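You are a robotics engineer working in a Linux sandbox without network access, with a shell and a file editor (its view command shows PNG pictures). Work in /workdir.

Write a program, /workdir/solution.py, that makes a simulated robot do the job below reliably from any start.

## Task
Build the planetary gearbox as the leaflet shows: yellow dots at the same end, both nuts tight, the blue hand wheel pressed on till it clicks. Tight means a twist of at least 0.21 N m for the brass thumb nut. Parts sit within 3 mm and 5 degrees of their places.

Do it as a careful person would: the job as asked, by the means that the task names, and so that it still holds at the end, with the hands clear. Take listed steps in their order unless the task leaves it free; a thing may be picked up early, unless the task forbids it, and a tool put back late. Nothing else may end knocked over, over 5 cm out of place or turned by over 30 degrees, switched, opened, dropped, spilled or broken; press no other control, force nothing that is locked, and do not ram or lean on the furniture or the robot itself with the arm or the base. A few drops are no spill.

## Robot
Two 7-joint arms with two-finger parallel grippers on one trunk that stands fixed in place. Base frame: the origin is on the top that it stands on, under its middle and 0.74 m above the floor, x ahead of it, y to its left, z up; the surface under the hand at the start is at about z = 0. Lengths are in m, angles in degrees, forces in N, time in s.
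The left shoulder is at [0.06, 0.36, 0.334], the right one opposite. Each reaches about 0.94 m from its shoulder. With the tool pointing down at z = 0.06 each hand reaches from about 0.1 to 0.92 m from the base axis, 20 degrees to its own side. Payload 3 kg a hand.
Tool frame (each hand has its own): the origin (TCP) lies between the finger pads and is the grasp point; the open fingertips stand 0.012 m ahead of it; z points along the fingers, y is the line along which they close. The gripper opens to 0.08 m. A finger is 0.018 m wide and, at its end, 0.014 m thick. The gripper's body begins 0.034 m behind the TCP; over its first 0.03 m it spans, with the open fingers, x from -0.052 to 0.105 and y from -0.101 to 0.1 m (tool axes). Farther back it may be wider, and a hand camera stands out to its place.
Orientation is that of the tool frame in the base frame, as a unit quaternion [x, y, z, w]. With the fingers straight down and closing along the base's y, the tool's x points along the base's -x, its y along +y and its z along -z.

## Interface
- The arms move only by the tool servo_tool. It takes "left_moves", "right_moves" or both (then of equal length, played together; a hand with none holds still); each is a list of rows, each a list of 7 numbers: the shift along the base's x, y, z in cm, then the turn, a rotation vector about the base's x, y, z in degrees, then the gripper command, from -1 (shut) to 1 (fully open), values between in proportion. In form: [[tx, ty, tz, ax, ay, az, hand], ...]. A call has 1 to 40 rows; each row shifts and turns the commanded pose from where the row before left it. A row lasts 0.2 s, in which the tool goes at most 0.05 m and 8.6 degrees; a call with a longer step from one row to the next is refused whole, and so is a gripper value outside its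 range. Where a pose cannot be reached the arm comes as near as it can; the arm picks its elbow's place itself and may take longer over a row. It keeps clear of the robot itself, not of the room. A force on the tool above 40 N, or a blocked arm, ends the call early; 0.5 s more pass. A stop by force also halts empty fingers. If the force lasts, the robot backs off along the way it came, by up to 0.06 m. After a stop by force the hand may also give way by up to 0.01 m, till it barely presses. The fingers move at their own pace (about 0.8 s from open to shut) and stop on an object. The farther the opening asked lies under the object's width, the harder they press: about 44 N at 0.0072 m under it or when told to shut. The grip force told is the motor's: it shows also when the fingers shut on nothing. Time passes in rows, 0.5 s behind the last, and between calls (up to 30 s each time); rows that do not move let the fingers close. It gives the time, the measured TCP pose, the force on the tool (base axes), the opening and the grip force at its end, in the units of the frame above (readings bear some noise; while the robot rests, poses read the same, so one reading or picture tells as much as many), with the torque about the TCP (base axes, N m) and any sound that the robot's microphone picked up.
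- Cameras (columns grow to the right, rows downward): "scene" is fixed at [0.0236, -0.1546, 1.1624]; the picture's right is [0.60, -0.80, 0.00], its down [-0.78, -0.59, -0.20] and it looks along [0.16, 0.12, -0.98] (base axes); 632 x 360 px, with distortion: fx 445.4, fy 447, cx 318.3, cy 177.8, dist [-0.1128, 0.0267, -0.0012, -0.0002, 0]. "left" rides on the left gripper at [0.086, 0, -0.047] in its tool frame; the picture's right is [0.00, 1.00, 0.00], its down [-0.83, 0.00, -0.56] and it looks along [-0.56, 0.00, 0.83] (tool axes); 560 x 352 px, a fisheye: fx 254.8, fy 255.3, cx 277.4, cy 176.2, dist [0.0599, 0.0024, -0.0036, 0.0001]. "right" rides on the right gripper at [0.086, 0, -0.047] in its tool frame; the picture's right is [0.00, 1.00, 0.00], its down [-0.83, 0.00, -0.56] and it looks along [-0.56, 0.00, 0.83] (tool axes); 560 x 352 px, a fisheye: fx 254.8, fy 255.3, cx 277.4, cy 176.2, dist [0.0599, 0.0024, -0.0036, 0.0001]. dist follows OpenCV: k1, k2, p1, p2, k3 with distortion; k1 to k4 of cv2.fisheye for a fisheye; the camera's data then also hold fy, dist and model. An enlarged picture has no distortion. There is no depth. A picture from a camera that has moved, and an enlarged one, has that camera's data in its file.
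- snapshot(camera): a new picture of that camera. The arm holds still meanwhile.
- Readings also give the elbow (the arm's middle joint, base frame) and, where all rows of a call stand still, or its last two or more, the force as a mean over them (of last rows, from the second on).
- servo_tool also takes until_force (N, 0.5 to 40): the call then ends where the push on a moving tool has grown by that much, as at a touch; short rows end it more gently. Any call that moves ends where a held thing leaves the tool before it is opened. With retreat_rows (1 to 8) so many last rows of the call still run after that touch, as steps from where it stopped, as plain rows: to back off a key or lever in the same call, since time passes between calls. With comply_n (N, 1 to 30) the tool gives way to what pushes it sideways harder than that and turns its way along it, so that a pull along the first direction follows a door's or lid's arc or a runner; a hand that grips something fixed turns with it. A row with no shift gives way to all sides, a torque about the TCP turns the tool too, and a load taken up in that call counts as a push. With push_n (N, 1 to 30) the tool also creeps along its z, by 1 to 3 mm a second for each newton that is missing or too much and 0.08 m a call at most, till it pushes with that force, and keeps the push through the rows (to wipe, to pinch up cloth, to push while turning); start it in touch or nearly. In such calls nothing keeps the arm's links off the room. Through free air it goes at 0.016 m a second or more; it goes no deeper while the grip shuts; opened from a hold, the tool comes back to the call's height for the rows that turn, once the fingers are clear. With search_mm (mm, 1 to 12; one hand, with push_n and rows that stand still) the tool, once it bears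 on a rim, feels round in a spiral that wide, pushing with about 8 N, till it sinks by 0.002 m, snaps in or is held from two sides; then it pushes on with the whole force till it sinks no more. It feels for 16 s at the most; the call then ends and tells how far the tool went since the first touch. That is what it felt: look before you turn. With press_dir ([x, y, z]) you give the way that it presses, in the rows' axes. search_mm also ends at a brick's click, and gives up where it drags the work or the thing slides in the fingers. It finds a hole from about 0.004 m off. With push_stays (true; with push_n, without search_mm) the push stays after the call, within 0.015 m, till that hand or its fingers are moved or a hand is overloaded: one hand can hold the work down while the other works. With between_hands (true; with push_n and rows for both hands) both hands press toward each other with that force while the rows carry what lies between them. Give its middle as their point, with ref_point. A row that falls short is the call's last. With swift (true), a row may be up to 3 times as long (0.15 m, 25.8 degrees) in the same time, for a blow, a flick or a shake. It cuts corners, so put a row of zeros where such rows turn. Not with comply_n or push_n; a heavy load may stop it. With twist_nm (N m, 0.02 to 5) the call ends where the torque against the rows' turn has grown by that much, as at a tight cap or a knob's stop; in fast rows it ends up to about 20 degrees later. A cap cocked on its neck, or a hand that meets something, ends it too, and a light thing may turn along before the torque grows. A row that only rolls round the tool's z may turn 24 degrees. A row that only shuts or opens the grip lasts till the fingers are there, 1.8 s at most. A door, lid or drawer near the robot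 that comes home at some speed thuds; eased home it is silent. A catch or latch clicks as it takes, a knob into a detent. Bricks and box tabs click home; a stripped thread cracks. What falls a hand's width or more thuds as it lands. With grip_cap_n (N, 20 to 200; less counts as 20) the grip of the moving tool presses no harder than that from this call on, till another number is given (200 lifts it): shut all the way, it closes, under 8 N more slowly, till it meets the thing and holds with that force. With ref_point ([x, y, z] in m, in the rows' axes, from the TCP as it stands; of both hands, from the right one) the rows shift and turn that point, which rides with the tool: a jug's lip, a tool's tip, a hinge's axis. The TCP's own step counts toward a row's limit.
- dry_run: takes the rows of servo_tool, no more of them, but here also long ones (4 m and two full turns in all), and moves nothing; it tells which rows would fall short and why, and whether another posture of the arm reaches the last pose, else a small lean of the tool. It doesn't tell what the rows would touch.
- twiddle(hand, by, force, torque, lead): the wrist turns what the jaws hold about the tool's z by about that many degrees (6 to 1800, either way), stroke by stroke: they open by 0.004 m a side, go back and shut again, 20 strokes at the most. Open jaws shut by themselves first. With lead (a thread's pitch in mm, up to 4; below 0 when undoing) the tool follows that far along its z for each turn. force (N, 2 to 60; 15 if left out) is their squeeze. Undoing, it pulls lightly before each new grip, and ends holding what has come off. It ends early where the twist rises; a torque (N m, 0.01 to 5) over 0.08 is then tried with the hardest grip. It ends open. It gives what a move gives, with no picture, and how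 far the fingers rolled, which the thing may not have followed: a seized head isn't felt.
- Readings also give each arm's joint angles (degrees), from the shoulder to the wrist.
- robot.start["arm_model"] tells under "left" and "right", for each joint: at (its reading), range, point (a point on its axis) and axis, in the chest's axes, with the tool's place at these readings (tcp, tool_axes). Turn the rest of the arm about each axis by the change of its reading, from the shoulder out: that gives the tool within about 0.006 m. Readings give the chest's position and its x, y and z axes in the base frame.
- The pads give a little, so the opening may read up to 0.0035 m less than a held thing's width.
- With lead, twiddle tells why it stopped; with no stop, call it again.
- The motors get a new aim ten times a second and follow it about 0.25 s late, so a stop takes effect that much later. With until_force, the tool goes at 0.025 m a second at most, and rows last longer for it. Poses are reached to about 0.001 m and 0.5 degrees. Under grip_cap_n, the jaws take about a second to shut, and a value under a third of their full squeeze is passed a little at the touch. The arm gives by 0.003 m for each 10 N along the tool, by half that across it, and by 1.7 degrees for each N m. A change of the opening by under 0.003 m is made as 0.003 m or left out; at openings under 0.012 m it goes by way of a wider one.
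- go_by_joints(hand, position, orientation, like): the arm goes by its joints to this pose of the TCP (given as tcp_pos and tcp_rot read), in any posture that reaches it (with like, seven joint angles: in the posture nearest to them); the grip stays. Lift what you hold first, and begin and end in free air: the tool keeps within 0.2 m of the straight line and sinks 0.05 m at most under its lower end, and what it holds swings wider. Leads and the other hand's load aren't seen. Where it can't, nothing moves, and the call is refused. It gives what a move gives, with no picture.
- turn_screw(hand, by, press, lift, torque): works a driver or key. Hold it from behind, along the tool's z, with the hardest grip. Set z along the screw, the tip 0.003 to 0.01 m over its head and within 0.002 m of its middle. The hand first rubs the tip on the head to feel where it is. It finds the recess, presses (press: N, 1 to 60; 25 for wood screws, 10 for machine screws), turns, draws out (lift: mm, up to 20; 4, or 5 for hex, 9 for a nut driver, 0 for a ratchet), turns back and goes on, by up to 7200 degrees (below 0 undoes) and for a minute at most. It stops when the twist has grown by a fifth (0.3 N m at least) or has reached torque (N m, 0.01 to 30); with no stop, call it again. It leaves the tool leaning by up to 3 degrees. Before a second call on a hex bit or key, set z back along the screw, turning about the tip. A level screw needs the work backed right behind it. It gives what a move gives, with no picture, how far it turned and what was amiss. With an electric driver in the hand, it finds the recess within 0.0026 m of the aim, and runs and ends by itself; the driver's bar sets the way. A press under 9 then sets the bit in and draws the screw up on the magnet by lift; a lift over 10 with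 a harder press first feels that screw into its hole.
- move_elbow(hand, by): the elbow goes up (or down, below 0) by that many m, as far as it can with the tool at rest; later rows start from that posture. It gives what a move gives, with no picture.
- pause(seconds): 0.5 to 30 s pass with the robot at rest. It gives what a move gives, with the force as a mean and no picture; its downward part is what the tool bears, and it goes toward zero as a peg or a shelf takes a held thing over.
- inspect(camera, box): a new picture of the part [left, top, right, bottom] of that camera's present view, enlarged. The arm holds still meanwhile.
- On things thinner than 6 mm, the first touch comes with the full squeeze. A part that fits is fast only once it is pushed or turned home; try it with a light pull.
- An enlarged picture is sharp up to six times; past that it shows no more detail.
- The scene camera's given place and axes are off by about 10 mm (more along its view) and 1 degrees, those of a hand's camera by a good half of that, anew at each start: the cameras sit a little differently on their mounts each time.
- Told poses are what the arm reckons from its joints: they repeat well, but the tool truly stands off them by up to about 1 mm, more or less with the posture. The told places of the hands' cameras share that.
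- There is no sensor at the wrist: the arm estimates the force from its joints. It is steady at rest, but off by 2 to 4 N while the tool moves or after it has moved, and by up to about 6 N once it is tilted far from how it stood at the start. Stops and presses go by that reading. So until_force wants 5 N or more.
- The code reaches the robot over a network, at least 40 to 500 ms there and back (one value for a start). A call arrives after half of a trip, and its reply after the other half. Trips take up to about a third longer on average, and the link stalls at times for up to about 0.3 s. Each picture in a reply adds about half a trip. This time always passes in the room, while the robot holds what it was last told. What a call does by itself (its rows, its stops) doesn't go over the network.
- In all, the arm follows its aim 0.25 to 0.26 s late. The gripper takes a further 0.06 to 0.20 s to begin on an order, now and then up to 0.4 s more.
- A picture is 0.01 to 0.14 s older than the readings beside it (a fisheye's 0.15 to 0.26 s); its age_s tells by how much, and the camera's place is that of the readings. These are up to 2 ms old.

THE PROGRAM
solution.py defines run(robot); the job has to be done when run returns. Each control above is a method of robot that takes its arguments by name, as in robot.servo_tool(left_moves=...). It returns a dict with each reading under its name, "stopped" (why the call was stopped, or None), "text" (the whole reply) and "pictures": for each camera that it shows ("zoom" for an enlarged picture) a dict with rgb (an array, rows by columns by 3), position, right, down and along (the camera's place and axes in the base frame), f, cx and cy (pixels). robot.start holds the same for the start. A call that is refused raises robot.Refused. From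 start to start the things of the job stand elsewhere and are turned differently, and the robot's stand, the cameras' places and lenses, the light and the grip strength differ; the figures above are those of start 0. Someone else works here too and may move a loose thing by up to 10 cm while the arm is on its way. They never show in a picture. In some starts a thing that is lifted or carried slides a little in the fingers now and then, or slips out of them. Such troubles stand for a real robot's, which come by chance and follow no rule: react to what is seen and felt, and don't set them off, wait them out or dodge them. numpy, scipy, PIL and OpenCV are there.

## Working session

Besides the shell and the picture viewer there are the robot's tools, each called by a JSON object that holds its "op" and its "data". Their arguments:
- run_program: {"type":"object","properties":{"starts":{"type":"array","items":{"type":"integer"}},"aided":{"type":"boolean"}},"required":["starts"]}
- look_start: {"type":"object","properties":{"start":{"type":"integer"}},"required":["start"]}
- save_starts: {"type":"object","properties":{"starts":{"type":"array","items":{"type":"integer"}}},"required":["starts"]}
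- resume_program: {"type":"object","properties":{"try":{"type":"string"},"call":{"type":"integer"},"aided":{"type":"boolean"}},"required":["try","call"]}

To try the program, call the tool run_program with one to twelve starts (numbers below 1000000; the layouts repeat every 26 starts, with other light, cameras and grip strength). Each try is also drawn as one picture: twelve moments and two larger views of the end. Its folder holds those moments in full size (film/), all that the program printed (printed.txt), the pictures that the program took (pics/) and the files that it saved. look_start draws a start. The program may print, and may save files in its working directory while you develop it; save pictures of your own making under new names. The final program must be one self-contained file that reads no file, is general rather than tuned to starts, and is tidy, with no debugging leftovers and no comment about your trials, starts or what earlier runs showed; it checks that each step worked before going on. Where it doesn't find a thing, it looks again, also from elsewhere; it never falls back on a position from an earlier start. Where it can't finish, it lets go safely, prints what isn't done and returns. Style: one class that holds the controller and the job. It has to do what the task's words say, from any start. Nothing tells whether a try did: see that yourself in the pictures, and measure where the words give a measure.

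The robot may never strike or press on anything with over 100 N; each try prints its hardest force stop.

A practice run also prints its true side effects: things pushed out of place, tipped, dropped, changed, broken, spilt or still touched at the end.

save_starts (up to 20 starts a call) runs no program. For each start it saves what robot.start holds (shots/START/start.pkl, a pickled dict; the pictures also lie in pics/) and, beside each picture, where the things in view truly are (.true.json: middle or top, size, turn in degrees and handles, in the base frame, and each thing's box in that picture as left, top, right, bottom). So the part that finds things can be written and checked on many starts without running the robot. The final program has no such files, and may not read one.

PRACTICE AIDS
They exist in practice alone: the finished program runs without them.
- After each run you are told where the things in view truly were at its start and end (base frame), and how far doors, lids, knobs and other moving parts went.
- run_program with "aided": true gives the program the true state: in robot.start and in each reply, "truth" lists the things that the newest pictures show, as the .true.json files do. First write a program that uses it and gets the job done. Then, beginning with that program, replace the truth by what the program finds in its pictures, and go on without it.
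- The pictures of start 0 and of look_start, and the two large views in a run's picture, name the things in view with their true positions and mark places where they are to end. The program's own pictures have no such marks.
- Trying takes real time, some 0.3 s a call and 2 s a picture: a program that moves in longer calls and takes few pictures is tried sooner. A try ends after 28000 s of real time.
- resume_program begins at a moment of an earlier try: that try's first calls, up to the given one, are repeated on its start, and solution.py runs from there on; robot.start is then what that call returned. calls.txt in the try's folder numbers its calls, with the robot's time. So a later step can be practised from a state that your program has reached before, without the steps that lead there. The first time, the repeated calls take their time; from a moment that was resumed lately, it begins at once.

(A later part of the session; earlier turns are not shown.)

```bash
cd /workdir && cat src/f_handle.py
```

```text
    # ------------------------------------------------------------ taking and setting down

    def set_opening(self, hand, opening):
        self.arms[hand].opening = opening
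        self.servo(hand, self.still(hand, 1))

    def grips_part(self, hand, kind):
        return -3.6 * MM < self.now[hand + '_width'] - PARTS[kind].grip[0] * MM < 1 * MM

    def rise(self, hand, height):
        """Takes the tool straight up to a height."""
        arm = self.arms[hand]
        return self.move(hand, raised(arm.aim, max(height - arm.aim[2, 3], 0.0)), 0.1, rest=1)

    def push(self, hand, force, seconds):
        """Pushes straight down, giving way sideways."""
        rows = self.still(hand, int(np.clip(seconds / 0.2, 2, 35)))
        if not self.servo(hand, rows, push_n=force, press_dir=[0, 0, -1], comply_n=5):
            self.arms[hand].aim = raised(self.tool(hand), -GIVE * max(self.now[hand + '_force'][2], 0.0))

    def let_go(self, hand, opening, height):
        """Eases any push, opens the fingers and takes them straight up to a height."""
        arm, tool = self.arms[hand], self.tool(hand)
        eased = raised(arm.aim, max(tool[2, 3] - arm.aim[2, 3], 0.0))
        rows = self.rows(hand, eased) + self.still(hand, 1)
        arm.load, arm.opening = None, opening
        self.servo(hand, rows + self.still(hand, 2))
        self.rise(hand, height)
        arm.aim = self.tool(hand)

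    def look_closely(self, hand, part):
        """Measures a loose part from the hand over it, and tells whether it is there."""
        size = PARTS[part.kind]
        view = self.look(hand, part.pose[:3, 3] + [0, 0, size.height / 2], size.radius + 0.025)
        yaws = np.zeros(1) if self.is_round(part.kind) else np.arange(-8, 9, 2.0)
        blockers = [self.columns(without=part)]
        pose = self.search(view, part.kind, part.pose @ upright([0, 0, 0], yaws), 0.015, 0.6 * MM, blockers)
        fit = self.refine(view, part.kind, pose, (0.005, 0.005, 0.0003, 0.2, 0.2, 4 if len(yaws) > 1 else 0.01), blockers=blockers)
        self.note('close', part.kind, (fit.pose - part.pose)[:3, 3] * 1000, fit.support)
        if fit.support > 0.4:
            part.pose = on_table(fit.pose)
        return fit.support > 0.4

    def pick(self, plan):
        """Takes a part up from the table, if it is there and the hand gets at it."""
        hand, part, arm = plan.hand, plan.part, self.arms[plan.hand]
        opening = self.wide_opening(part.kind)
        self.park(self.other(hand))
        if not self.travel(hand, plan.joints):
            return
        self.set_opening(hand, opening)
        if not self.look_closely(hand, part):
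            self.forget(part)
            self.last_seen = [part.pose[:3, 3]]
            return
        tool = part.pose @ plan.grip
        if min(self.hand_gap(hand, tool[None], opening, self.columns(without=part))) < 0.5 * MM or not self.can_reach(hand, tool):
            return
        stopped = self.move(hand, raised(tool, 0.03), 0.1) or self.move(hand, tool, 0.025, until_force=9)
        self.note('at grip', (self.tool(hand) - tool)[:3, 3] * 1000, stopped)
        if length((self.tool(hand) - tool)[:3, 3]) > 2 * MM:
            self.refused.append((hand, plan.joints))
            self.rise(hand, tool[2, 3] + OVER_TABLE)
            return
        self.set_opening(hand, 0.0)
        self.note('gripped', self.now[hand + '_width'] * 1000, self.now[hand + '_grasp_force'], self.now[hand + '_force'])
        if not self.grips_part(hand, part.kind):
            self.let_go(hand, opening, tool[2, 3] + OVER_TABLE)
            return
        held = inverse(self.tool(hand)) @ part.pose
        held[1, 3] = 0
        arm.load = SimpleNamespace(kind=part.kind, pose=held, detour=plan.detour, slid=False,
                                   source=SimpleNamespace(joints=plan.joints, tool=tool, part=part))
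        self.forget(part)
        self.rise(hand, tool[2, 3] + OVER_TABLE)

    def still_holds(self, hand):
        """Whether the part is still in the fingers; if not, the hand opens."""
        arm = self.arms[hand]
        if self.grips_part(hand, arm.load.kind):
            return True
        self.note('LOST', self.now[hand + '_width'])
        self.last_seen = list(np.linspace(self.tool(hand)[:3, 3] * [1, 1, 0], arm.load.source.part.pose[:3, 3], 3))
        self.let_go(hand, self.wide_opening(arm.load.kind), 0.14)
        return False

    def measure_load(self, hand):
        """Measures how the part sits in the fingers, and tells whether it is still about where it was gripped."""
        load = self.arms[hand].load
        held, size = self.tool(hand) @ load.pose, PARTS[load.kind]
        view = self.look(hand, held[:3, 3] + [0, 0, size.height / 2], size.radius + 0.012)
        yaws = np.zeros(1) if self.is_round(load.kind) else np.arange(-12, 13.0)
        fits = []
        for drop in (0, 1.5 * MM, 3 * MM, 6 * MM):
            guess = raised(held, -drop)
            pose = self.search(view, load.kind, guess @ upright([0, 0, 0], yaws), 0.004, 0.4 * MM)
            spread = (0.002, 0.002, 0.001 if drop else 0.0005, 1, 1, 5 if len(yaws) > 1 else 0.01)
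            fits.append(self.refine(view, load.kind, pose, spread, prior=guess))
            self.note('in hand', drop * 1000, difference(held, fits[-1].pose) * [1000, 1000, 1000, 57, 57, 57], fits[-1].support)
            if fits[0].support > 0.55 and apart(fits[0].pose, held) < 1.1 * MM:
                break
        best = max(fits, key=lambda fit: fit.support - 0.04 * min(apart(fit.pose, held) / MM, 2) ** 2)
        load.pose = inverse(view.tool) @ best.pose
        return best.support > 0.55 and length((best.pose - held)[:3, 3]) < 2 * MM

    def set_down(self, hand, down):
        """Sets the held part on the table at a station."""
        load = self.arms[hand].load
        if not self.travel(hand, down.joints) or not self.still_holds(hand):
            return
        if not self.can_reach(hand, down.tool):
            return
        self.move(hand, raised(down.tool, 0.025), 0.1)
        self.move(hand, raised(down.tool, -0.003), 0.01, until_force=6)
        if self.still_holds(hand):
            self.loose.append(down.part)
            self.let_go(hand, self.wide_opening(load.kind), down.tool[2, 3] + OVER_TABLE)

    # ------------------------------------------------------------ building

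    def measure_base(self, hand):
        """Measures the base from the hand over it, and tells whether it is where it was."""
        load = self.arms[hand].load
        view = self.look(hand, self.base[:3, 3] + [0, 0, 0.012], 0.13)
        blockers = [self.columns_of(kind, self.base @ seat) for kind, seat in self.fitted]
        if load:
            blockers.append(self.columns_of(load.kind, view.tool @ load.pose))
        fit = self.refine(view, 'base', self.base, (0.002, 0.002, 0.0005, 0.15, 0.15, 1), blockers=blockers, width=2.5 * MM)
        if fit.support < 0.75:
            pose = self.search(view, 'base', self.base @ upright([0, 0, 0], np.arange(-6, 7.0)), 0.015, 1 * MM, blockers)
            moved = self.refine(view, 'base', pose, (0.003, 0.003, 0.0005, 0.15, 0.15, 2), blockers=blockers, width=2 * MM)
            fit = moved if moved.support > fit.support + 0.1 else fit
        self.note('base', difference(self.base, fit.pose) * [1000, 1000, 1000, 57, 57, 57], fit.support)
        if fit.support > 0.5:
            self.base = on_table(fit.pose)
        return fit.support > 0.5

    def line_up(self, hand, step):
        """Brings the held part just over its place; gives its station there, or None."""
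        load = self.arms[hand].load
        if load.slid:
            load.slid = False
            return self.set_down(hand, load.source)
        stations = {} if load.detour else self.seat_stations(hand, step, self.holds(load))
        if not stations:
            down = self.resting_place(hand, step)
            if down is None:
                raise Stuck(f'there is no way to take the {load.kind} to its place')
            self.set_down(hand, down)
            return None
        station = min(stations.values(), key=lambda station: station.cost)
        self.note('station', station.cost, station.stop * 1000, station.joints.round())
        load.pose = inverse(station.tool) @ self.base @ step.seat
        if not self.travel(hand, station.joints) or self.servo(hand, self.still(hand, 1)) or not self.still_holds(hand):
            return None
        before = self.base
        if not self.measure_load(hand) and self.regrips < 3:
            self.regrips += 1
            load.pose, load.slid = inverse(load.source.tool) @ load.source.part.pose, True
            return None
        if not self.measure_base(hand):
            self.find_base([self.base[:3, 3]])
            return None
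        station.tool = self.base @ step.seat @ inverse(load.pose)
        if apart(before, self.base) > 3 * MM or not self.can_reach(hand, raised(station.tool, station.stop)):
            return None
        hover = self.tool(hand)[2, 3]
        if self.move(hand, raised(station.tool, step.entry + 0.004), 0.08, rest=2) and self.grips_part(hand, load.kind):
            self.refused.append((hand, station.joints))
            self.rise(hand, hover)
            return None
        return station

    def height_over(self, hand, station):
        return (self.tool(hand) - station.tool)[2, 3]

    def report(self, hand, station, name):
        self.note(name, np.r_[(self.tool(hand) - station.tool)[:3, 3] * 1000, difference(station.tool, self.tool(hand))[3:] * 57.3],
                  self.now[hand + '_force'], self.now[hand + '_wrist_torque'], self.now[hand + '_width'] * 1000)

    def sink(self, hand, step, station, end):
        """Takes a part down till it is under a height over its seat, or sinks no more.

        It is guided onto its pin in a firm stroke of set length, and then pushed lightly.
        """
        arm, before = self.arms[hand], np.inf
        while end < self.height_over(hand, station) < before - 1.5 * MM and self.grips_part(hand, step.kind):
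            before = self.height_over(hand, station)
            if before > step.entry - 4 * MM:
                self.move(hand, raised(arm.aim, step.entry - 7 * MM - before), 0.007, rest=1, until_force=12, comply_n=5)
                arm.aim = self.tool(hand)
            elif station.stop:
                self.move(hand, raised(arm.aim, station.stop - before), 0.015, until_force=15, comply_n=5)
                arm.aim = self.tool(hand)
            else:
                self.push(hand, 6, (before - end) / 0.01 + 1.0)
            self.report(hand, station, 'down')

    def lower(self, hand, step, station):
        """Lets a part down over its pin or posts, and tells whether it went as far as it goes freely.

        A part that stays on top is lifted and set down a little aside. Where teeth meet teeth,
        it is lifted off them and turned by a share of a tooth.
        """
        end = station.stop + FREE_END.get(step.kind, 1.3 * MM)
        shares = [0.35, -0.35, 0.18, -0.18, 0.5, -0.5, 0]
        for attempt in range(6):
            self.sink(hand, step, station, end)
            height = self.height_over(hand, station)
            if height <= end or not self.grips_part(hand, step.kind):
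                return self.grips_part(hand, step.kind)
            self.move(hand, raised(self.tool(hand), 3 * MM), rest=1)
            if height > step.entry - 4 * MM:
                aside = bool(attempt) * (1.3 if self.is_round(step.kind) else 0.8) * MM * heading(144 * attempt)
                self.move(hand, raised(shifted(station.tool, aside), step.entry + 3 * MM), rest=2)
                self.note('aside', attempt)
                continue
            poses = swung(frame(self.tool(hand)[:3, 3], station.tool[:3, :3]), np.array(shares) * TOOTH.get(step.kind, 0))
            free = np.minimum(*self.hand_gap(hand, poses, PARTS[step.kind].grip[0] * MM, self.columns())) > 1 * MM
            k = np.argmax(free) if free.any() else -1
            self.move(hand, poses[k], rest=1)
            shares.append(shares.pop(k))
            self.note('turned', shares[-1])
        return False

    def swing(self, hand):
        """The least and the greatest turn about the upright that the hand round a nut has room for."""
        ends, roll = [], self.arms[hand].limits[6]
        for way in (-1, 1):
            angles, joints, end = way * np.arange(4, 250, 4), self.joints(hand), 0
            poses = swung(self.link_poses(hand, joints)[0, 7], angles, self.arms[hand].pivot)
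            gaps = np.minimum(*self.hand_gap(hand, poses, self.slack_opening('thumb nut'), self.columns()))
            for angle, pose, gap in zip(angles, poses, gaps):
                joints = self.follow(hand, joints, pose)
                if (gap < 2 * MM or self.limit_room(hand, joints) < 1 or not roll[0] + 15 < joints[6] < roll[1] - 15
                        or self.agility(hand, joints)[0] < 0.035 or self.arm_gap(hand, joints)[0] < 0.006):
                    break
                end = angle
            ends.append(end)
        spare = max(ends[1] - ends[0] - 264, 0) / 2
        return ends[0] + spare, ends[1] - spare

    def turning(self, hand, pose, angle):
        """Rows that turn the tool from a pose round a nut; those of a plain roll may be long."""
        arm, rolls = self.arms[hand], pose[2, 2] < -0.999
        count = max(int(np.ceil(abs(angle) / (23.9 if rolls else 8))), 1)
        axis = -pose[:3, 2] if rolls else np.array([0, 0, 1.0])
        shifts = np.diff(swung(pose, np.linspace(0, angle, count + 1), arm.pivot)[:, :3, 3], axis=0) * (not rolls)
        return [[*(100 * shift).tolist(), *(axis * angle / count).tolist(), arm.opening / 0.04 - 1] for shift in shifts]

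    def twist(self, hand, angle):
        """The twist against screwing in that the wrist reads at rest, after a small turn."""
        self.servo(hand, self.turning(hand, self.arms[hand].aim, angle) + self.still(hand, 2))
        return self.now[hand + '_wrist_torque'][2]

    def tighten(self, hand, room):
        """Grips a nut and turns it on in small steps, and tells whether it is tight.

        The wrist's reading drifts, so where it has risen the twist is measured as what goes when the fingers open.
        """
        self.set_opening(hand, 0.0)
        step = min(5.0, room / 4)
        readings, twists, widths = [self.twist(hand, 0)], [], []
        for turned in np.arange(step, min(room, 120), step):
            readings.append(self.twist(hand, -step))
            widths.append(self.now[hand + '_width'] * 1000)
            if readings[-1] - min(readings) > 0.16:
                self.arms[hand].opening = self.slack_opening('thumb nut')
                twists.append(readings[-1] - self.twist(hand, 0))
                self.note('  released', turned, readings[-1], twists[-1])
                self.set_opening(hand, 0.0)
            if np.sum(np.array(twists) > TIGHT) > 1:
                for _ in range(int(min(room - turned, 30) / step)):
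                    readings.append(self.twist(hand, -step))
                    widths.append(self.now[hand + '_width'] * 1000)
                self.note('twists OK', np.array(twists), np.array(readings), np.array(widths))
                return self.grips_part(hand, 'thumb nut')
            if turned > 32 and max(twists, default=0) < TIGHT / 2:
                break
        self.note('twists', np.array(twists), np.array(readings), np.array(widths))
        return False

    def screw_down(self, hand, station):
        """Runs a nut down its thread stroke by stroke, and tells whether it ends tight."""
        arm, (low, high) = self.arms[hand], self.swing(hand)
        start, turned, resists = frame(self.tool(hand)[:3, 3], station.tool[:3, :3]), 0.0, False
        needed = 360 * np.clip(self.height_over(hand, station), 0, THREAD) / PITCH
        self.note('swing', low, high, needed)

        def angle():
            return (yaw_of(self.tool(hand)) - yaw_of(start) - (low + high) / 2 + 180) % 360 - 180 + (low + high) / 2

        while turned < needed + 900 and high - low > 10 and self.grips_part(hand, 'thumb nut'):
            if angle() > low + 8:
                resists = self.servo(hand, self.turning(hand, arm.aim, low - angle()), twist_nm=0.25)
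            turned += (high if turned else 0.0) - angle() + 1e-6
            if resists or turned < 300: self.report(hand, station, f'stroke {turned:.0f} {self.joints(hand).round()}')
            lower = raised(swung(start, angle(), arm.pivot), -min(turned / 360 * PITCH, start[2, 3] - station.tool[2, 3]))
            arm.opening = self.slack_opening('thumb nut')
            rows = self.still(hand, 1) + self.rows(hand, lower) + self.turning(hand, lower, high - angle())
            if resists or turned > needed:
                self.servo(hand, rows)
                if self.tighten(hand, high - low):
                    return True
            else:
                rows += self.still(hand, 1)
                arm.opening = 0.0
                self.servo(hand, rows + self.still(hand, 1))
        return False

    def fasten(self, step):
        """Screws down a nut that sits on its post, till it is felt to be tight and seen to be home."""
        self.refused, height = [], THREAD
        for attempt in range(8):
            station = self.screwing_station(step)
            hand = station.hand
            self.note('screwing', hand, station.cost, station.joints.round())
            self.park(self.other(hand))
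            if not self.travel(hand, station.joints):
                continue
            self.set_opening(hand, self.slack_opening(step.kind))
            if not self.measure_base(hand):
                self.find_base([self.base[:3, 3]])
                continue
            station.tool, self.arms[hand].pivot = self.base @ step.seat @ station.grip, inverse(station.grip)[:3, 3]
            if not self.can_reach(hand, station.tool):
                continue
            self.take_again(hand, station, height)
            self.push(hand, 5, 0.6)
            self.report(hand, station, 'on nut')
            tight = self.screw_down(hand, station)
            self.let_go(hand, self.slack_opening(step.kind), station.tool[2, 3] - step.seat[2, 3] + OVER_POSTS)
            seen = self.seen_over_seat(hand, step)
            if tight and (seen is None or seen < 4 * MM):
                return
            height = max(seen or 0.0, 0.0)
        raise Stuck('a nut does not come tight')

    def press_on(self, hand):
        """Presses the wheel onto its shaft, and tells whether it clicked."""
        for force in (25, 30):
            self.push(hand, force, 1.6)
            self.note('press', self.now[hand + '_force'], self.now.get('heard'))
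            if any(sound in str(self.now.get('heard')) for sound in ('snap', 'click')):
                return True
        return False

    def seen_over_seat(self, hand, step):
        """How high over its seat a picture shows a part, or None where it shows none."""
        seat, size = self.base @ step.seat, PARTS[step.kind]
        view = self.look(hand, seat[:3, 3] + [0, 0, size.height / 2], size.radius + 0.03)
        blockers = [self.columns_of('base', self.base)[:6], self.columns()[self.columns()[:, 3] > 0.005]]
        spread = (0.0005, 0.0005, 0.002, 1, 1, 0.01 if self.is_round(step.kind) else 1)
        fit = self.refine(view, step.kind, seat, spread, blockers=blockers)
        if fit.support < 0.65:
            for height in np.arange(3 * MM, step.entry, 3 * MM):
                higher = self.refine(view, step.kind, raised(seat, height), spread, blockers=blockers)
                fit = higher if higher.support > max(fit.support + 0.05, 0.6) else fit
        self.note('seated', difference(seat, fit.pose) * [1000, 1000, 1000, 57, 57, 57], fit.support)
        return (fit.pose - seat)[2, 3] if fit.support > 0.45 else None

    def place(self, hand, step):
        """Puts the held part in its seat, or a nut onto its thread, and tells whether that is done."""
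        station = self.line_up(hand, step)
        if station is None:
            return False
        self.report(hand, station, 'above')
        clear = station.tool[2, 3] - step.seat[2, 3] + OVER_POSTS
        for attempt in range(4):
            home = self.lower(hand, step, station)
            height, held = self.height_over(hand, station), self.grips_part(hand, step.kind)
            if held and not home and not attempt and height > (step.entry if self.is_round(step.kind) else 8 * MM):
                self.arms[hand].load.slid = True
                self.rise(hand, clear)
                return False
            if home and step.kind == 'hand wheel':
                home = self.press_on(hand)
            self.let_go(hand, self.slack_opening(step.kind), clear)
            seen = self.seen_over_seat(hand, step)
            if seen is None and (home or not held):
                self.last_seen = [self.base[:3, 3]]
                return home
            if seen is not None and seen < 4 * MM + THREAD * (step.kind == 'thumb nut') and (home or step.kind != 'hand wheel'):
                return True
            before = self.base
            self.measure_base(hand)
            station.tool = self.base @ inverse(before) @ station.tool
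            self.take_again(hand, station, max(height if seen is None else seen, station.stop))
        raise Stuck(f'the {step.kind} does not go home')

    def take_again(self, hand, station, height):
        """Grips a part that hangs at some height over its seat, from over it."""
        self.move(hand, frame([*station.tool[:2, 3], self.tool(hand)[2, 3]], station.tool[:3, :3]))
        self.move(hand, raised(station.tool, height), 0.025, until_force=9)
        self.set_opening(hand, 0.0)

    # ------------------------------------------------------------ the job

    def fetch(self, step):
        """Takes up a part for a step, looking for one first if need be."""
        for view in self.look_again(lambda: step.kind not in self.missing(), self.last_seen):
            self.take_stock(self.spot(view, self.map_table(view), self.missing()))
        parts = sorted((part for part in self.loose if part.kind == step.kind), key=lambda part: apart(part.pose, self.base))
        if not parts:
            raise Stuck(f'a {step.kind} was not found')
        self.known_seats = {}
        plan = self.plan(parts, step)
        for part in 3 * parts:
            if plan is None:
                self.look_round(part)
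                plan = self.plan(parts, step)
        if plan is None:
            raise Stuck(f'no hand can get at a {step.kind}')
        self.note('PLAN', step.kind, plan.hand, plan.cost, plan.detour, plan.part.pose[:2, 3] * 1000, plan.joints.round())
        self.pick(plan)

    def make_room(self):
        """Moves the parts that the gearbox would hem in to a better place, while a hand still gets at them."""
        for part in [part for part in self.loose if not hasattr(part, 'free')]:
            step = next(step for step in STEPS[::-1] if step.kind == part.kind)
            if apart(part.pose, self.base) > 0.25 or not self.hemmed_in(part):
                part.free = True
                continue
            self.known_seats = {}
            plan = self.plan([part], step)
            self.note('HEMMED', part.kind, part.pose[:2, 3] * 1000, plan and plan.cost)
            if plan:
                self.pick(plan)
                for attempt in range(5):
                    if self.arms[plan.hand].load:
                        self.set_down(plan.hand, self.resting_place(plan.hand, step) or self.arms[plan.hand].load.source)
                if self.arms[plan.hand].load:
                    raise Stuck(f'a {part.kind} could not be set down')

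    def build(self, step):
        self.refused = []
        self.make_room()
        self.refused, self.regrips = [], 0
        for attempt in range(24):
            hand = next((hand for hand in HANDS if self.arms[hand].load and self.still_holds(hand)), None)
            if hand is None:
                self.fetch(step)
            elif self.place(hand, step):
                if step.kind == 'thumb nut':
                    self.fasten(step)
                self.fitted.append((step.kind, step.seat))
                return
        raise Stuck(f'the {step.kind} would not go on')

    def survey(self):
        """Finds the base, measures both cameras on it, and finds the parts."""
        self.look_over_table()
        self.find_base()
        for hand in HANDS[::-1]:
            self.calibrate(hand)
        self.find_parts()

    def withdraw(self):
        """Puts back what a hand still holds, and takes both hands clear."""
        for hand in HANDS:
            arm = self.arms[hand]
            self.refused = []
            if arm.load:
                self.rise(hand, OVER_POSTS + 0.03)
                self.set_down(hand, arm.load.source)
            if not arm.load and not arm.opening:
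                self.let_go(hand, 0.08, self.tool(hand)[2, 3] + 0.05)
        for hand in HANDS:
            self.park(hand)

    def work(self):
        """Does the whole job, or tells what is left of it."""
        try:
            self.survey()
            for step in STEPS:
                self.build(step)
            print('The gearbox is built: both nuts are tight and the hand wheel has clicked.')
        except (Stuck, self.robot.Refused) as trouble:
            left = ', '.join(step.kind for step in STEPS[len(self.fitted):])
            print(f'Stopped, because {trouble}. Not done: {left}.')
        self.withdraw()
```

```bash
cd /workdir && cat src/a_head.py
```

```text
"""Builds the planetary gearbox of the leaflet with two arms and their hand cameras.

Parts are found by fitting their edges to enlarged pictures. Before each part goes
on, the same camera measures both the part in the fingers and the base under it.
Lengths are in m and angles in degrees, but the shapes of the parts are in mm.
"""
from types import SimpleNamespace

import cv2
import numpy as np
from scipy import ndimage
from scipy.optimize import least_squares
from scipy.spatial.distance import cdist
from scipy.spatial.transform import Rotation

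MM = 0.001
HANDS = ('left', 'right')


# ---------------------------------------------------------------- geometry

def turn(axis, degrees):
    """Rotation matrices about a base axis."""
    a = np.radians(np.asarray(degrees, float))
    i, j = {'x': (1, 2), 'y': (2, 0), 'z': (0, 1)}[axis]
    m = np.tile(np.eye(3), a.shape + (1, 1))
    m[..., i, i] = m[..., j, j] = np.cos(a)
    m[..., j, i] = np.sin(a)
    m[..., i, j] = -np.sin(a)
    return m


def frame(position=(0, 0, 0), rotation=np.eye(3)):
    """Poses as 4 x 4 matrices."""
    shape = np.broadcast_shapes(np.shape(position)[:-1], np.shape(rotation)[:-2])
    pose = np.tile(np.eye(4), shape + (1, 1))
    pose[..., :3, :3], pose[..., :3, 3] = rotation, position
    return pose


def upright(position, yaw=0.0):
    return frame(position, turn('z', yaw))


def on_table(pose):
    return upright(pose[:3, 3] * [1, 1, 0], yaw_of(pose))


def pointing_down(position, yaw=0.0, lean=0.0):
    """Tool poses; at yaw 0 the camera looks along +x, and lean turns it downward."""
    return frame(position, turn('z', yaw) @ turn('y', 180.0 + np.asarray(lean)))


def shifted(pose, by):
    return frame(pose[..., :3, 3] + by, pose[..., :3, :3])


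def swung(pose, degrees, about=np.zeros(3)):
    """Poses turned about the upright through a point on their own axes."""
    return frame(carry(pose, about[None])[0], turn('z', degrees) @ pose[:3, :3]) @ frame(-about)


def raised(pose, by):
    return shifted(pose, [0, 0, by])


def nudged(pose, step):
    """A pose shifted along its own axes and turned about them (radians)."""
    return pose @ frame(step[:3], Rotation.from_rotvec(step[3:]).as_matrix())


def difference(a, b):
    """The step for nudged() that leads from pose a to pose b."""
    d = inverse(a) @ b
    return np.r_[d[:3, 3], Rotation.from_matrix(d[:3, :3]).as_rotvec()]


def inverse(pose):
    return np.linalg.inv(pose)


def transposed(m):
    return np.swapaxes(m, -1, -2)


def carry(pose, points):
    return points @ transposed(pose[..., :3, :3]) + pose[..., None, :3, 3]


def yaw_of(pose):
    return np.degrees(np.arctan2(-pose[..., 0, 1], pose[..., 1, 1]))


def length(v):
    return np.linalg.norm(v, axis=-1)


def unit(v):
    return v / (length(v)[..., None] + 1e-12)


def heading(degrees):
    a = np.radians(degrees)
    return np.stack([np.cos(a), np.sin(a), 0 * a], -1)


def apart(a, b):
    """Level distance between two poses."""
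    return length(a[..., :2, 3] - b[..., :2, 3])


def lattice(*axes):
    return np.stack(np.meshgrid(*axes, indexing='ij'), -1).reshape(-1, len(axes)).astype(float)


# ---------------------------------------------------------------- the parts

ALWAYS, NEAR, FAR = 0, 1, -1  # on which side of a part an edge shows


def circle(radius, z, at=(0, 0), side=ALWAYS, span=(0, 360), count=40):
    """Edge samples: point, tangent and side."""
    a = span[0] + (np.arange(count) + 0.5) / count * (span[1] - span[0])
    return np.c_[(heading(a) * radius + [*at, z]) * MM, heading(a + 90), np.full(count, side)]


def line(a, b, z, side=ALWAYS, count=12):
    a, b = np.array([*a, z]) * MM, np.array([*b, z]) * MM
    points = a + (np.arange(count)[:, None] + 0.5) / count * (b - a)
    return np.c_[points, np.tile([*unit(b - a), side], (count, 1))]


def shape(edges, columns, **more):
    """A part: its edges, and the upright columns (x, y, radius, foot, top) that fill it."""
    columns = np.array(columns, float) * MM
    return SimpleNamespace(edges=np.concatenate(edges), columns=columns, height=columns[:, 4].max(),
                           radius=(length(columns[:, :2]) + columns[:, 2]).max(), **more)


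POSTS = ((70, 0), (-62, 0))
PINS = [tuple(27 * heading(a)[:2]) for a in (0, 120, 240)]
PLATE = ((89.8, -54.8), (89.8, 54.8), (-89.8, 54.8), (-89.8, -54.8))
BRIDGE_EDGES = [circle(4.5, 8, (53, 0), count=20),
                circle(11.4, 7.8, POSTS[0], FAR, (-110, 110), 16), circle(11.4, 7.8, POSTS[1], FAR, (70, 290), 16),
                circle(11.4, 0.3, POSTS[0], NEAR, (-110, 110), 16), circle(11.4, 0.3, POSTS[1], NEAR, (70, 290), 16),
                *[line(a, b, z, side) for z, side in ((7.8, FAR), (0.3, NEAR)) for a, b in (
                    ((34, -9.9), (62, -9.9)), ((62, 9.9), (34, 9.9)),
                    ((-54, -9.9), (-34, -9.9)), ((-34, 9.9), (-54, 9.9)))],
                *[circle(4.2, 7, post, count=12) for post in POSTS]]
BRIDGE_COLUMNS = [(x, 0, 11.4, 0, 8) for x in (-62, -51, -40, -29, 29, 39, 49, 60, 70)]
RING_EDGES = [circle(48.3, 9.7, count=80), circle(48.3, 0.5, side=NEAR, count=80), circle(44.2, 10, count=80)]
RING_COLUMNS = [(0, 0, 48.5, 20, 24.3)]

# Redness, blueness and brightness against the table: the usual values, and how far they may stray.
TINTS = {
    'yellow': ((0.09, -0.32, -0.1), (0.08, 0.14, 0.9)),
    'brass': ((0.15, -0.3, -0.2), (0.12, 0.14, 1.3)),
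    'orange': ((0.32, -0.15, -0.2), (0.15, 0.11, 0.9)),
    'red': ((0.52, -0.03, -0.6), (0.25, 0.1, 0.9)),
    'green': ((-0.28, -0.25, -0.7), (0.18, 0.16, 1.0)),
    'blue': ((-0.22, 0.18, -0.1), (0.13, 0.12, 1.0)),
    'white': ((0, 0, 0.2), (0.05, 0.07, 0.65)),
    'grey': ((0, 0.02, -0.35), (0.06, 0.08, 0.6)),
    'steel': ((0, 0, 0.2), (0.05, 0.1, 1.2)),
    'black': ((0, 0, -1.4), (0.08, 0.12, 0.9)),
}

# mark: height, then circles (x, y, radius) by which a part is spotted on the table.
# tints: radii of rings round the mark, and their colours.
# grip: width between the pads, and height of the TCP over the part's foot.
PARTS = {
    'base': shape(
        [circle(6.1, 14, (74.5, -36), count=32), circle(4, 43.6, count=20),
         *[circle(4, 30.6, pin, count=20) for pin in PINS], *[circle(3.0, 98.8, post, count=16) for post in POSTS],
         *[line(PLATE[i - 1], PLATE[i], z, side, 30) for i in range(4) for z, side in ((12.8, FAR), (3.6, NEAR))]],
        [(0, 0, 4, 0, 45), *[(*pin, 4, 0, 32) for pin in PINS], *[(*post, 4, 0, 99) for post in POSTS],
         *[(x, y, 12, 0, 12) for x, y in lattice(np.linspace(-79, 79, 9), np.linspace(-44, 44, 5))]],
        mark=(14, (74.5, -36), (6.1,)), tints=((3, 'yellow'), (11, 'black')), count=1),
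    'sun gear': shape(
        [circle(7.1, 19), circle(4.5, 18.8), circle(7.4, 10, side=NEAR), circle(9.5, 9.8)],
        [(0, 0, 7.4, 0, 19), (0, 0, 13.5, 0, 8)],
        mark=(19, (0, 0), (7.3, 4.4)), tints=((5.9, 'yellow'),), count=1, grip=(14.8, 23.5)),
    'planet gear': shape(
        [circle(8.7, 19), circle(4.6, 18.9), circle(9, 10, side=NEAR), circle(12.3, 10)],
        [(0, 0, 9, 0, 19), (0, 0, 16.5, 0, 8)],
        mark=(19, (0, 0), (8.8, 4.4)), tints=((6.6, 'orange'),), count=6, grip=(18, 23.5)),
    'lower ring gear': shape(
        [*RING_EDGES, circle(9.5, 43.3), circle(2.8, 63.8, count=12)],
        [*RING_COLUMNS, (0, 0, 13.5, 34, 41), (0, 0, 4, 43, 64)],
        mark=(10, (0, 0), (48.3,)), tints=((46.2, 'white'),), count=1, grip=(8, 57.5)),
    'spacer sleeve': shape(
        [circle(8.8, 25), circle(5.5, 25.4), circle(4.3, 24.2), circle(8.8, 0.4, side=NEAR)],
        [(0, 0, 8.8, 0, 25.4)],
        mark=(25, (0, 0), (8.8, 4.8)), tints=((7.1, 'steel'),), count=4, grip=(17.6, 28)),
    'pin bridge': shape(
        [*BRIDGE_EDGES, circle(14, 8), *[circle(4, 25.2, pin, count=12) for pin in PINS],
         *[circle(32, z, side=side, span=(a, a + 130), count=24)
           for a in (25, 205) for z, side in ((7.8, FAR), (0.3, NEAR))]],
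        [*BRIDGE_COLUMNS, (0, 0, 32, 0, 8), *[(*pin, 4, 0, 26) for pin in PINS]],
        mark=(8, (53, 0), (4.5,)), tints=((2, 'yellow'), (7.5, 'grey')), count=1, grip=(64, 14)),
    'upper ring gear': shape(
        [*RING_EDGES, circle(6.2, 53.3), circle(12.5, 24.3)],
        [*RING_COLUMNS, (0, 0, 7.5, 24, 53.3)],
        mark=(10, (0, 0), (48.3,)), tints=((46.2, 'green'),), count=1, grip=(15, 47)),
    'bearing bridge': shape(
        [*BRIDGE_EDGES, circle(17.6, 7.5), circle(10.4, 2.7),
         *[circle(23.7, z, side=side, span=(a, a + 120), count=24)
           for a in (30, 210) for z, side in ((7.8, FAR), (0.3, NEAR))]],
        [*BRIDGE_COLUMNS, (0, 0, 23.7, 0, 2.5)],
        mark=(8, (53, 0), (4.5,)), tints=((2, 'yellow'), (7.5, 'red')), count=1, grip=(47.4, 14)),
    'ball bearing': shape(
        [circle(17.3, 10.8), circle(14.5, 11), circle(10.5, 11), circle(7.7, 10.8), circle(17.5, 0.4, side=NEAR)],
        [(0, 0, 17.5, 0, 11)],
        mark=(11, (0, 0), (17.3, 14.5, 10.5, 7.7)), tints=((16, 'steel'),), count=1, grip=(35, 18)),
    'thumb nut': shape(
        [circle(12.9, 15), circle(4.3, 15), circle(13.7, 5.3, side=NEAR)],
        [(0, 0, 14, 5, 15)],
        mark=(15, (0, 0), (13.4, 4.3)), tints=((9, 'brass'),), count=2, grip=(28, 17)),
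    'hand wheel': shape(
        [circle(19.2, 19, side=FAR, count=60), circle(19.3, 18, side=NEAR), circle(19.5, 0.5, side=NEAR, count=60)],
        [(0, 0, 20, 0, 19.5)],
        mark=(19, (0, 0), (19.4,)), tints=((12, 'blue'),), count=1, grip=(39, 17)),
}

# The leaflet's steps: the part, its places on the base, the height of its foot when it is home and
# when it first meets what it goes onto, and how far it may be left to slide where the hand has no room.
STEPS = [SimpleNamespace(kind=kind, seat=upright(np.array([*place, home]) * MM),
                         entry=(entry - home) * MM, slide=slide * MM)
         for kind, places, home, entry, slide in (
             ('sun gear', [(0, 0)], 14, 45, 12),
             ('planet gear', PINS, 14, 32, 0),
             ('lower ring gear', [(0, 0)], 14, 32, 0),
             ('spacer sleeve', POSTS, 14, 99, 32),
             ('pin bridge', [(0, 0)], 39.1, 99, 0),
             ('planet gear', PINS, 47.1, 66, 0),
             ('upper ring gear', [(0, 0)], 47.1, 66, 0),
             ('spacer sleeve', POSTS, 47.1, 99, 4),
             ('bearing bridge', [(0, 0)], 72.2, 101, 0),
             ('ball bearing', [(0, 0)], 74.9, 101, 0),
             ('thumb nut', POSTS, 79.9, 99, 0),
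             ('hand wheel', [(0, 0)], 86.6, 101, 0))
         for place in places]
OVER_TABLE, OVER_POSTS = 0.08, 0.125  # heights of a part's foot from which it is lowered
PITCH, THREAD = 1.25 * MM, 8 * MM  # of the posts' thread: its pitch, and how far a nut runs down it
FREE_END = {'thumb nut': THREAD + 2.5 * MM, 'hand wheel': 10 * MM}  # heights at which these stop sliding
GIVE = 0.3 * MM  # how far the arm gives for each N
TIGHT = 0.22  # N m
TOOTH = {'planet gear': 360 / 15, 'lower ring gear': 360 / 42, 'upper ring gear': 360 / 42}
LEANS = (0, 15, -15, 30, -30, 45, 55)  # of the tool, in the order in which they are tried
DETOUR = 6.0  # what it costs to set a part down on its way, against the strain of awkward grips


# ---------------------------------------------------------------- the robot

JOINT_AXES = 'zyzyzyz'
CAMERA_TURN = np.array([[0, -0.8273, -0.5617], [1, 0, 0], [0, -0.5617, 0.8273]])
PARKED = np.array([0, -40, 0, 100, 0, 80, -30.0])

# Balls that cover an arm: link (7 is the tool), centre in that link's frame, radius.
ARM_BALLS = np.array([
    *[(0, 0, y, 0, 0.06) for y in (-0.075, 0, 0.075)], (1, 0, 0, 0.11, 0.062), (1, 0, 0, 0.17, 0.06),
    (1, 0, 0, 0.23, 0.06), (2, 0.03, 0, -0.03, 0.06), *[(3, 0, y, 0, 0.056) for y in (-0.06, 0, 0.06)],
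    (3, -0.06, 0, 0.06, 0.06), (3, -0.0825, 0, 0.12, 0.06), (4, 0, 0, -0.19, 0.06),
    *[(4, 0, y, z, r) for s in (-1, 1)
      for y, z, r in ((0.05 * s, -0.15, 0.04), (0.075 * s, -0.08, 0.035), (0.08 * s, 0, 0.05))],
    (5, 0, 0, 0, 0.055), (5, -0.088, 0, -0.01, 0.046), (5, -0.088, 0, 0.04, 0.046),
    (7, 0, 0, -0.125, 0.046), (7, 0, 0, -0.09, 0.036),
    *[(7, 0, y, z, 0.032) for y in (-0.072, -0.04, 0.04, 0.072) for z in (-0.085, -0.125)]])
ARM_LINKS = ARM_BALLS[:, 0].astype(int)

# Points on the gripper's body, its side box and its camera, and on one finger with the jaws shut.
BODY_POINTS = MM * np.concatenate([
    lattice(np.linspace(-16, 16, 6), np.linspace(-98, 98, 32), [-35]),
    lattice([-21, 21], np.linspace(-101, 101, 26), [-44, -60]),
    lattice([-10, 0, 10], [-102, 102], [-44, -60]),
    lattice(np.linspace(-52, -28, 5), np.linspace(-16, 16, 6), [-46]), lattice([-52], [-16, 0, 16], [-62, -82]),
    [(x, y, z) for y in np.linspace(-13, 13, 5)
     for x, z in ((69, -62), (74, -58), (80, -55), (85, -51), (91, -47), (98, -52), (105, -57), (105, -68), (84, -82))],
    [(x, 0, -95 + x / 2.4) for x in range(30, 70, 7)]])
FINGER_POINTS = MM * np.concatenate([
    lattice(np.linspace(-9, 9, 5), np.linspace(0, 14, 4), [12]), lattice([-9, 0, 9], [0, 7, 14], [-5]),
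    lattice([-10, 0, 10], [20], [-16]), lattice([-10, 0, 10], [12, 26], [-27])])

# Balls that cover the mast, and the foot of an arm (from the ground under its shoulder).
MAST_BALLS = np.array([(0, 0, 0.01, 0.055), (0, 0, 0.04, 0.053), (-0.05, 0, 0.95, 0.13),
                       *[(x, y, 0.105, 0.018) for x in np.linspace(-0.07, 0.058, 7) for y in (-0.015, 0.015)],
                       *[(-0.02 * z, 0, z, 0.026) for z in np.arange(0.13, 0.85, 0.03)]])
FOOT_BALLS = np.array([(0, 0, 0, 0.075), (0, 0, 0.04, 0.068), *[(0, 0, z, 0.059) for z in (0.08, 0.12, 0.16, 0.2, 0.24, 0.28)],
                       *[(x, y, 0.02, 0.055) for x in (-0.05, -0.1) for y in (-0.04, 0.04)], (-0.06, 0, 0.08, 0.06)])

# The map of the table top: corner, cell size and number of cells along x and y.
MAP_CORNER, MAP_CELL, MAP_SHAPE = np.array([0.0, -1.0]), 0.0025, (296, 680)
MAP_POINTS = lattice(*[MAP_CORNER[i] + MAP_CELL * np.arange(MAP_SHAPE[i]) for i in (0, 1)], [0]).reshape(*MAP_SHAPE, 3)
MAP_X, MAP_Y = MAP_POINTS[..., 0], MAP_POINTS[..., 1]
MAP_MIDDLE = (np.abs(MAP_X - 0.27) < 0.17) & (np.abs(MAP_Y + 0.08) < 0.36)
LEAFLET_SLOPE = np.tan(np.radians(60))

# Where each hand first looks at the table.
SURVEY = {'left': [(0.17, 0.3), (0.46, 0.3), (0.46, 0.03), (0.17, 0.03)],
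          'right': [(0.17, -0.24), (0.46, -0.24), (0.46, -0.5), (0.15, -0.52), (0.42, -0.74)]}
```

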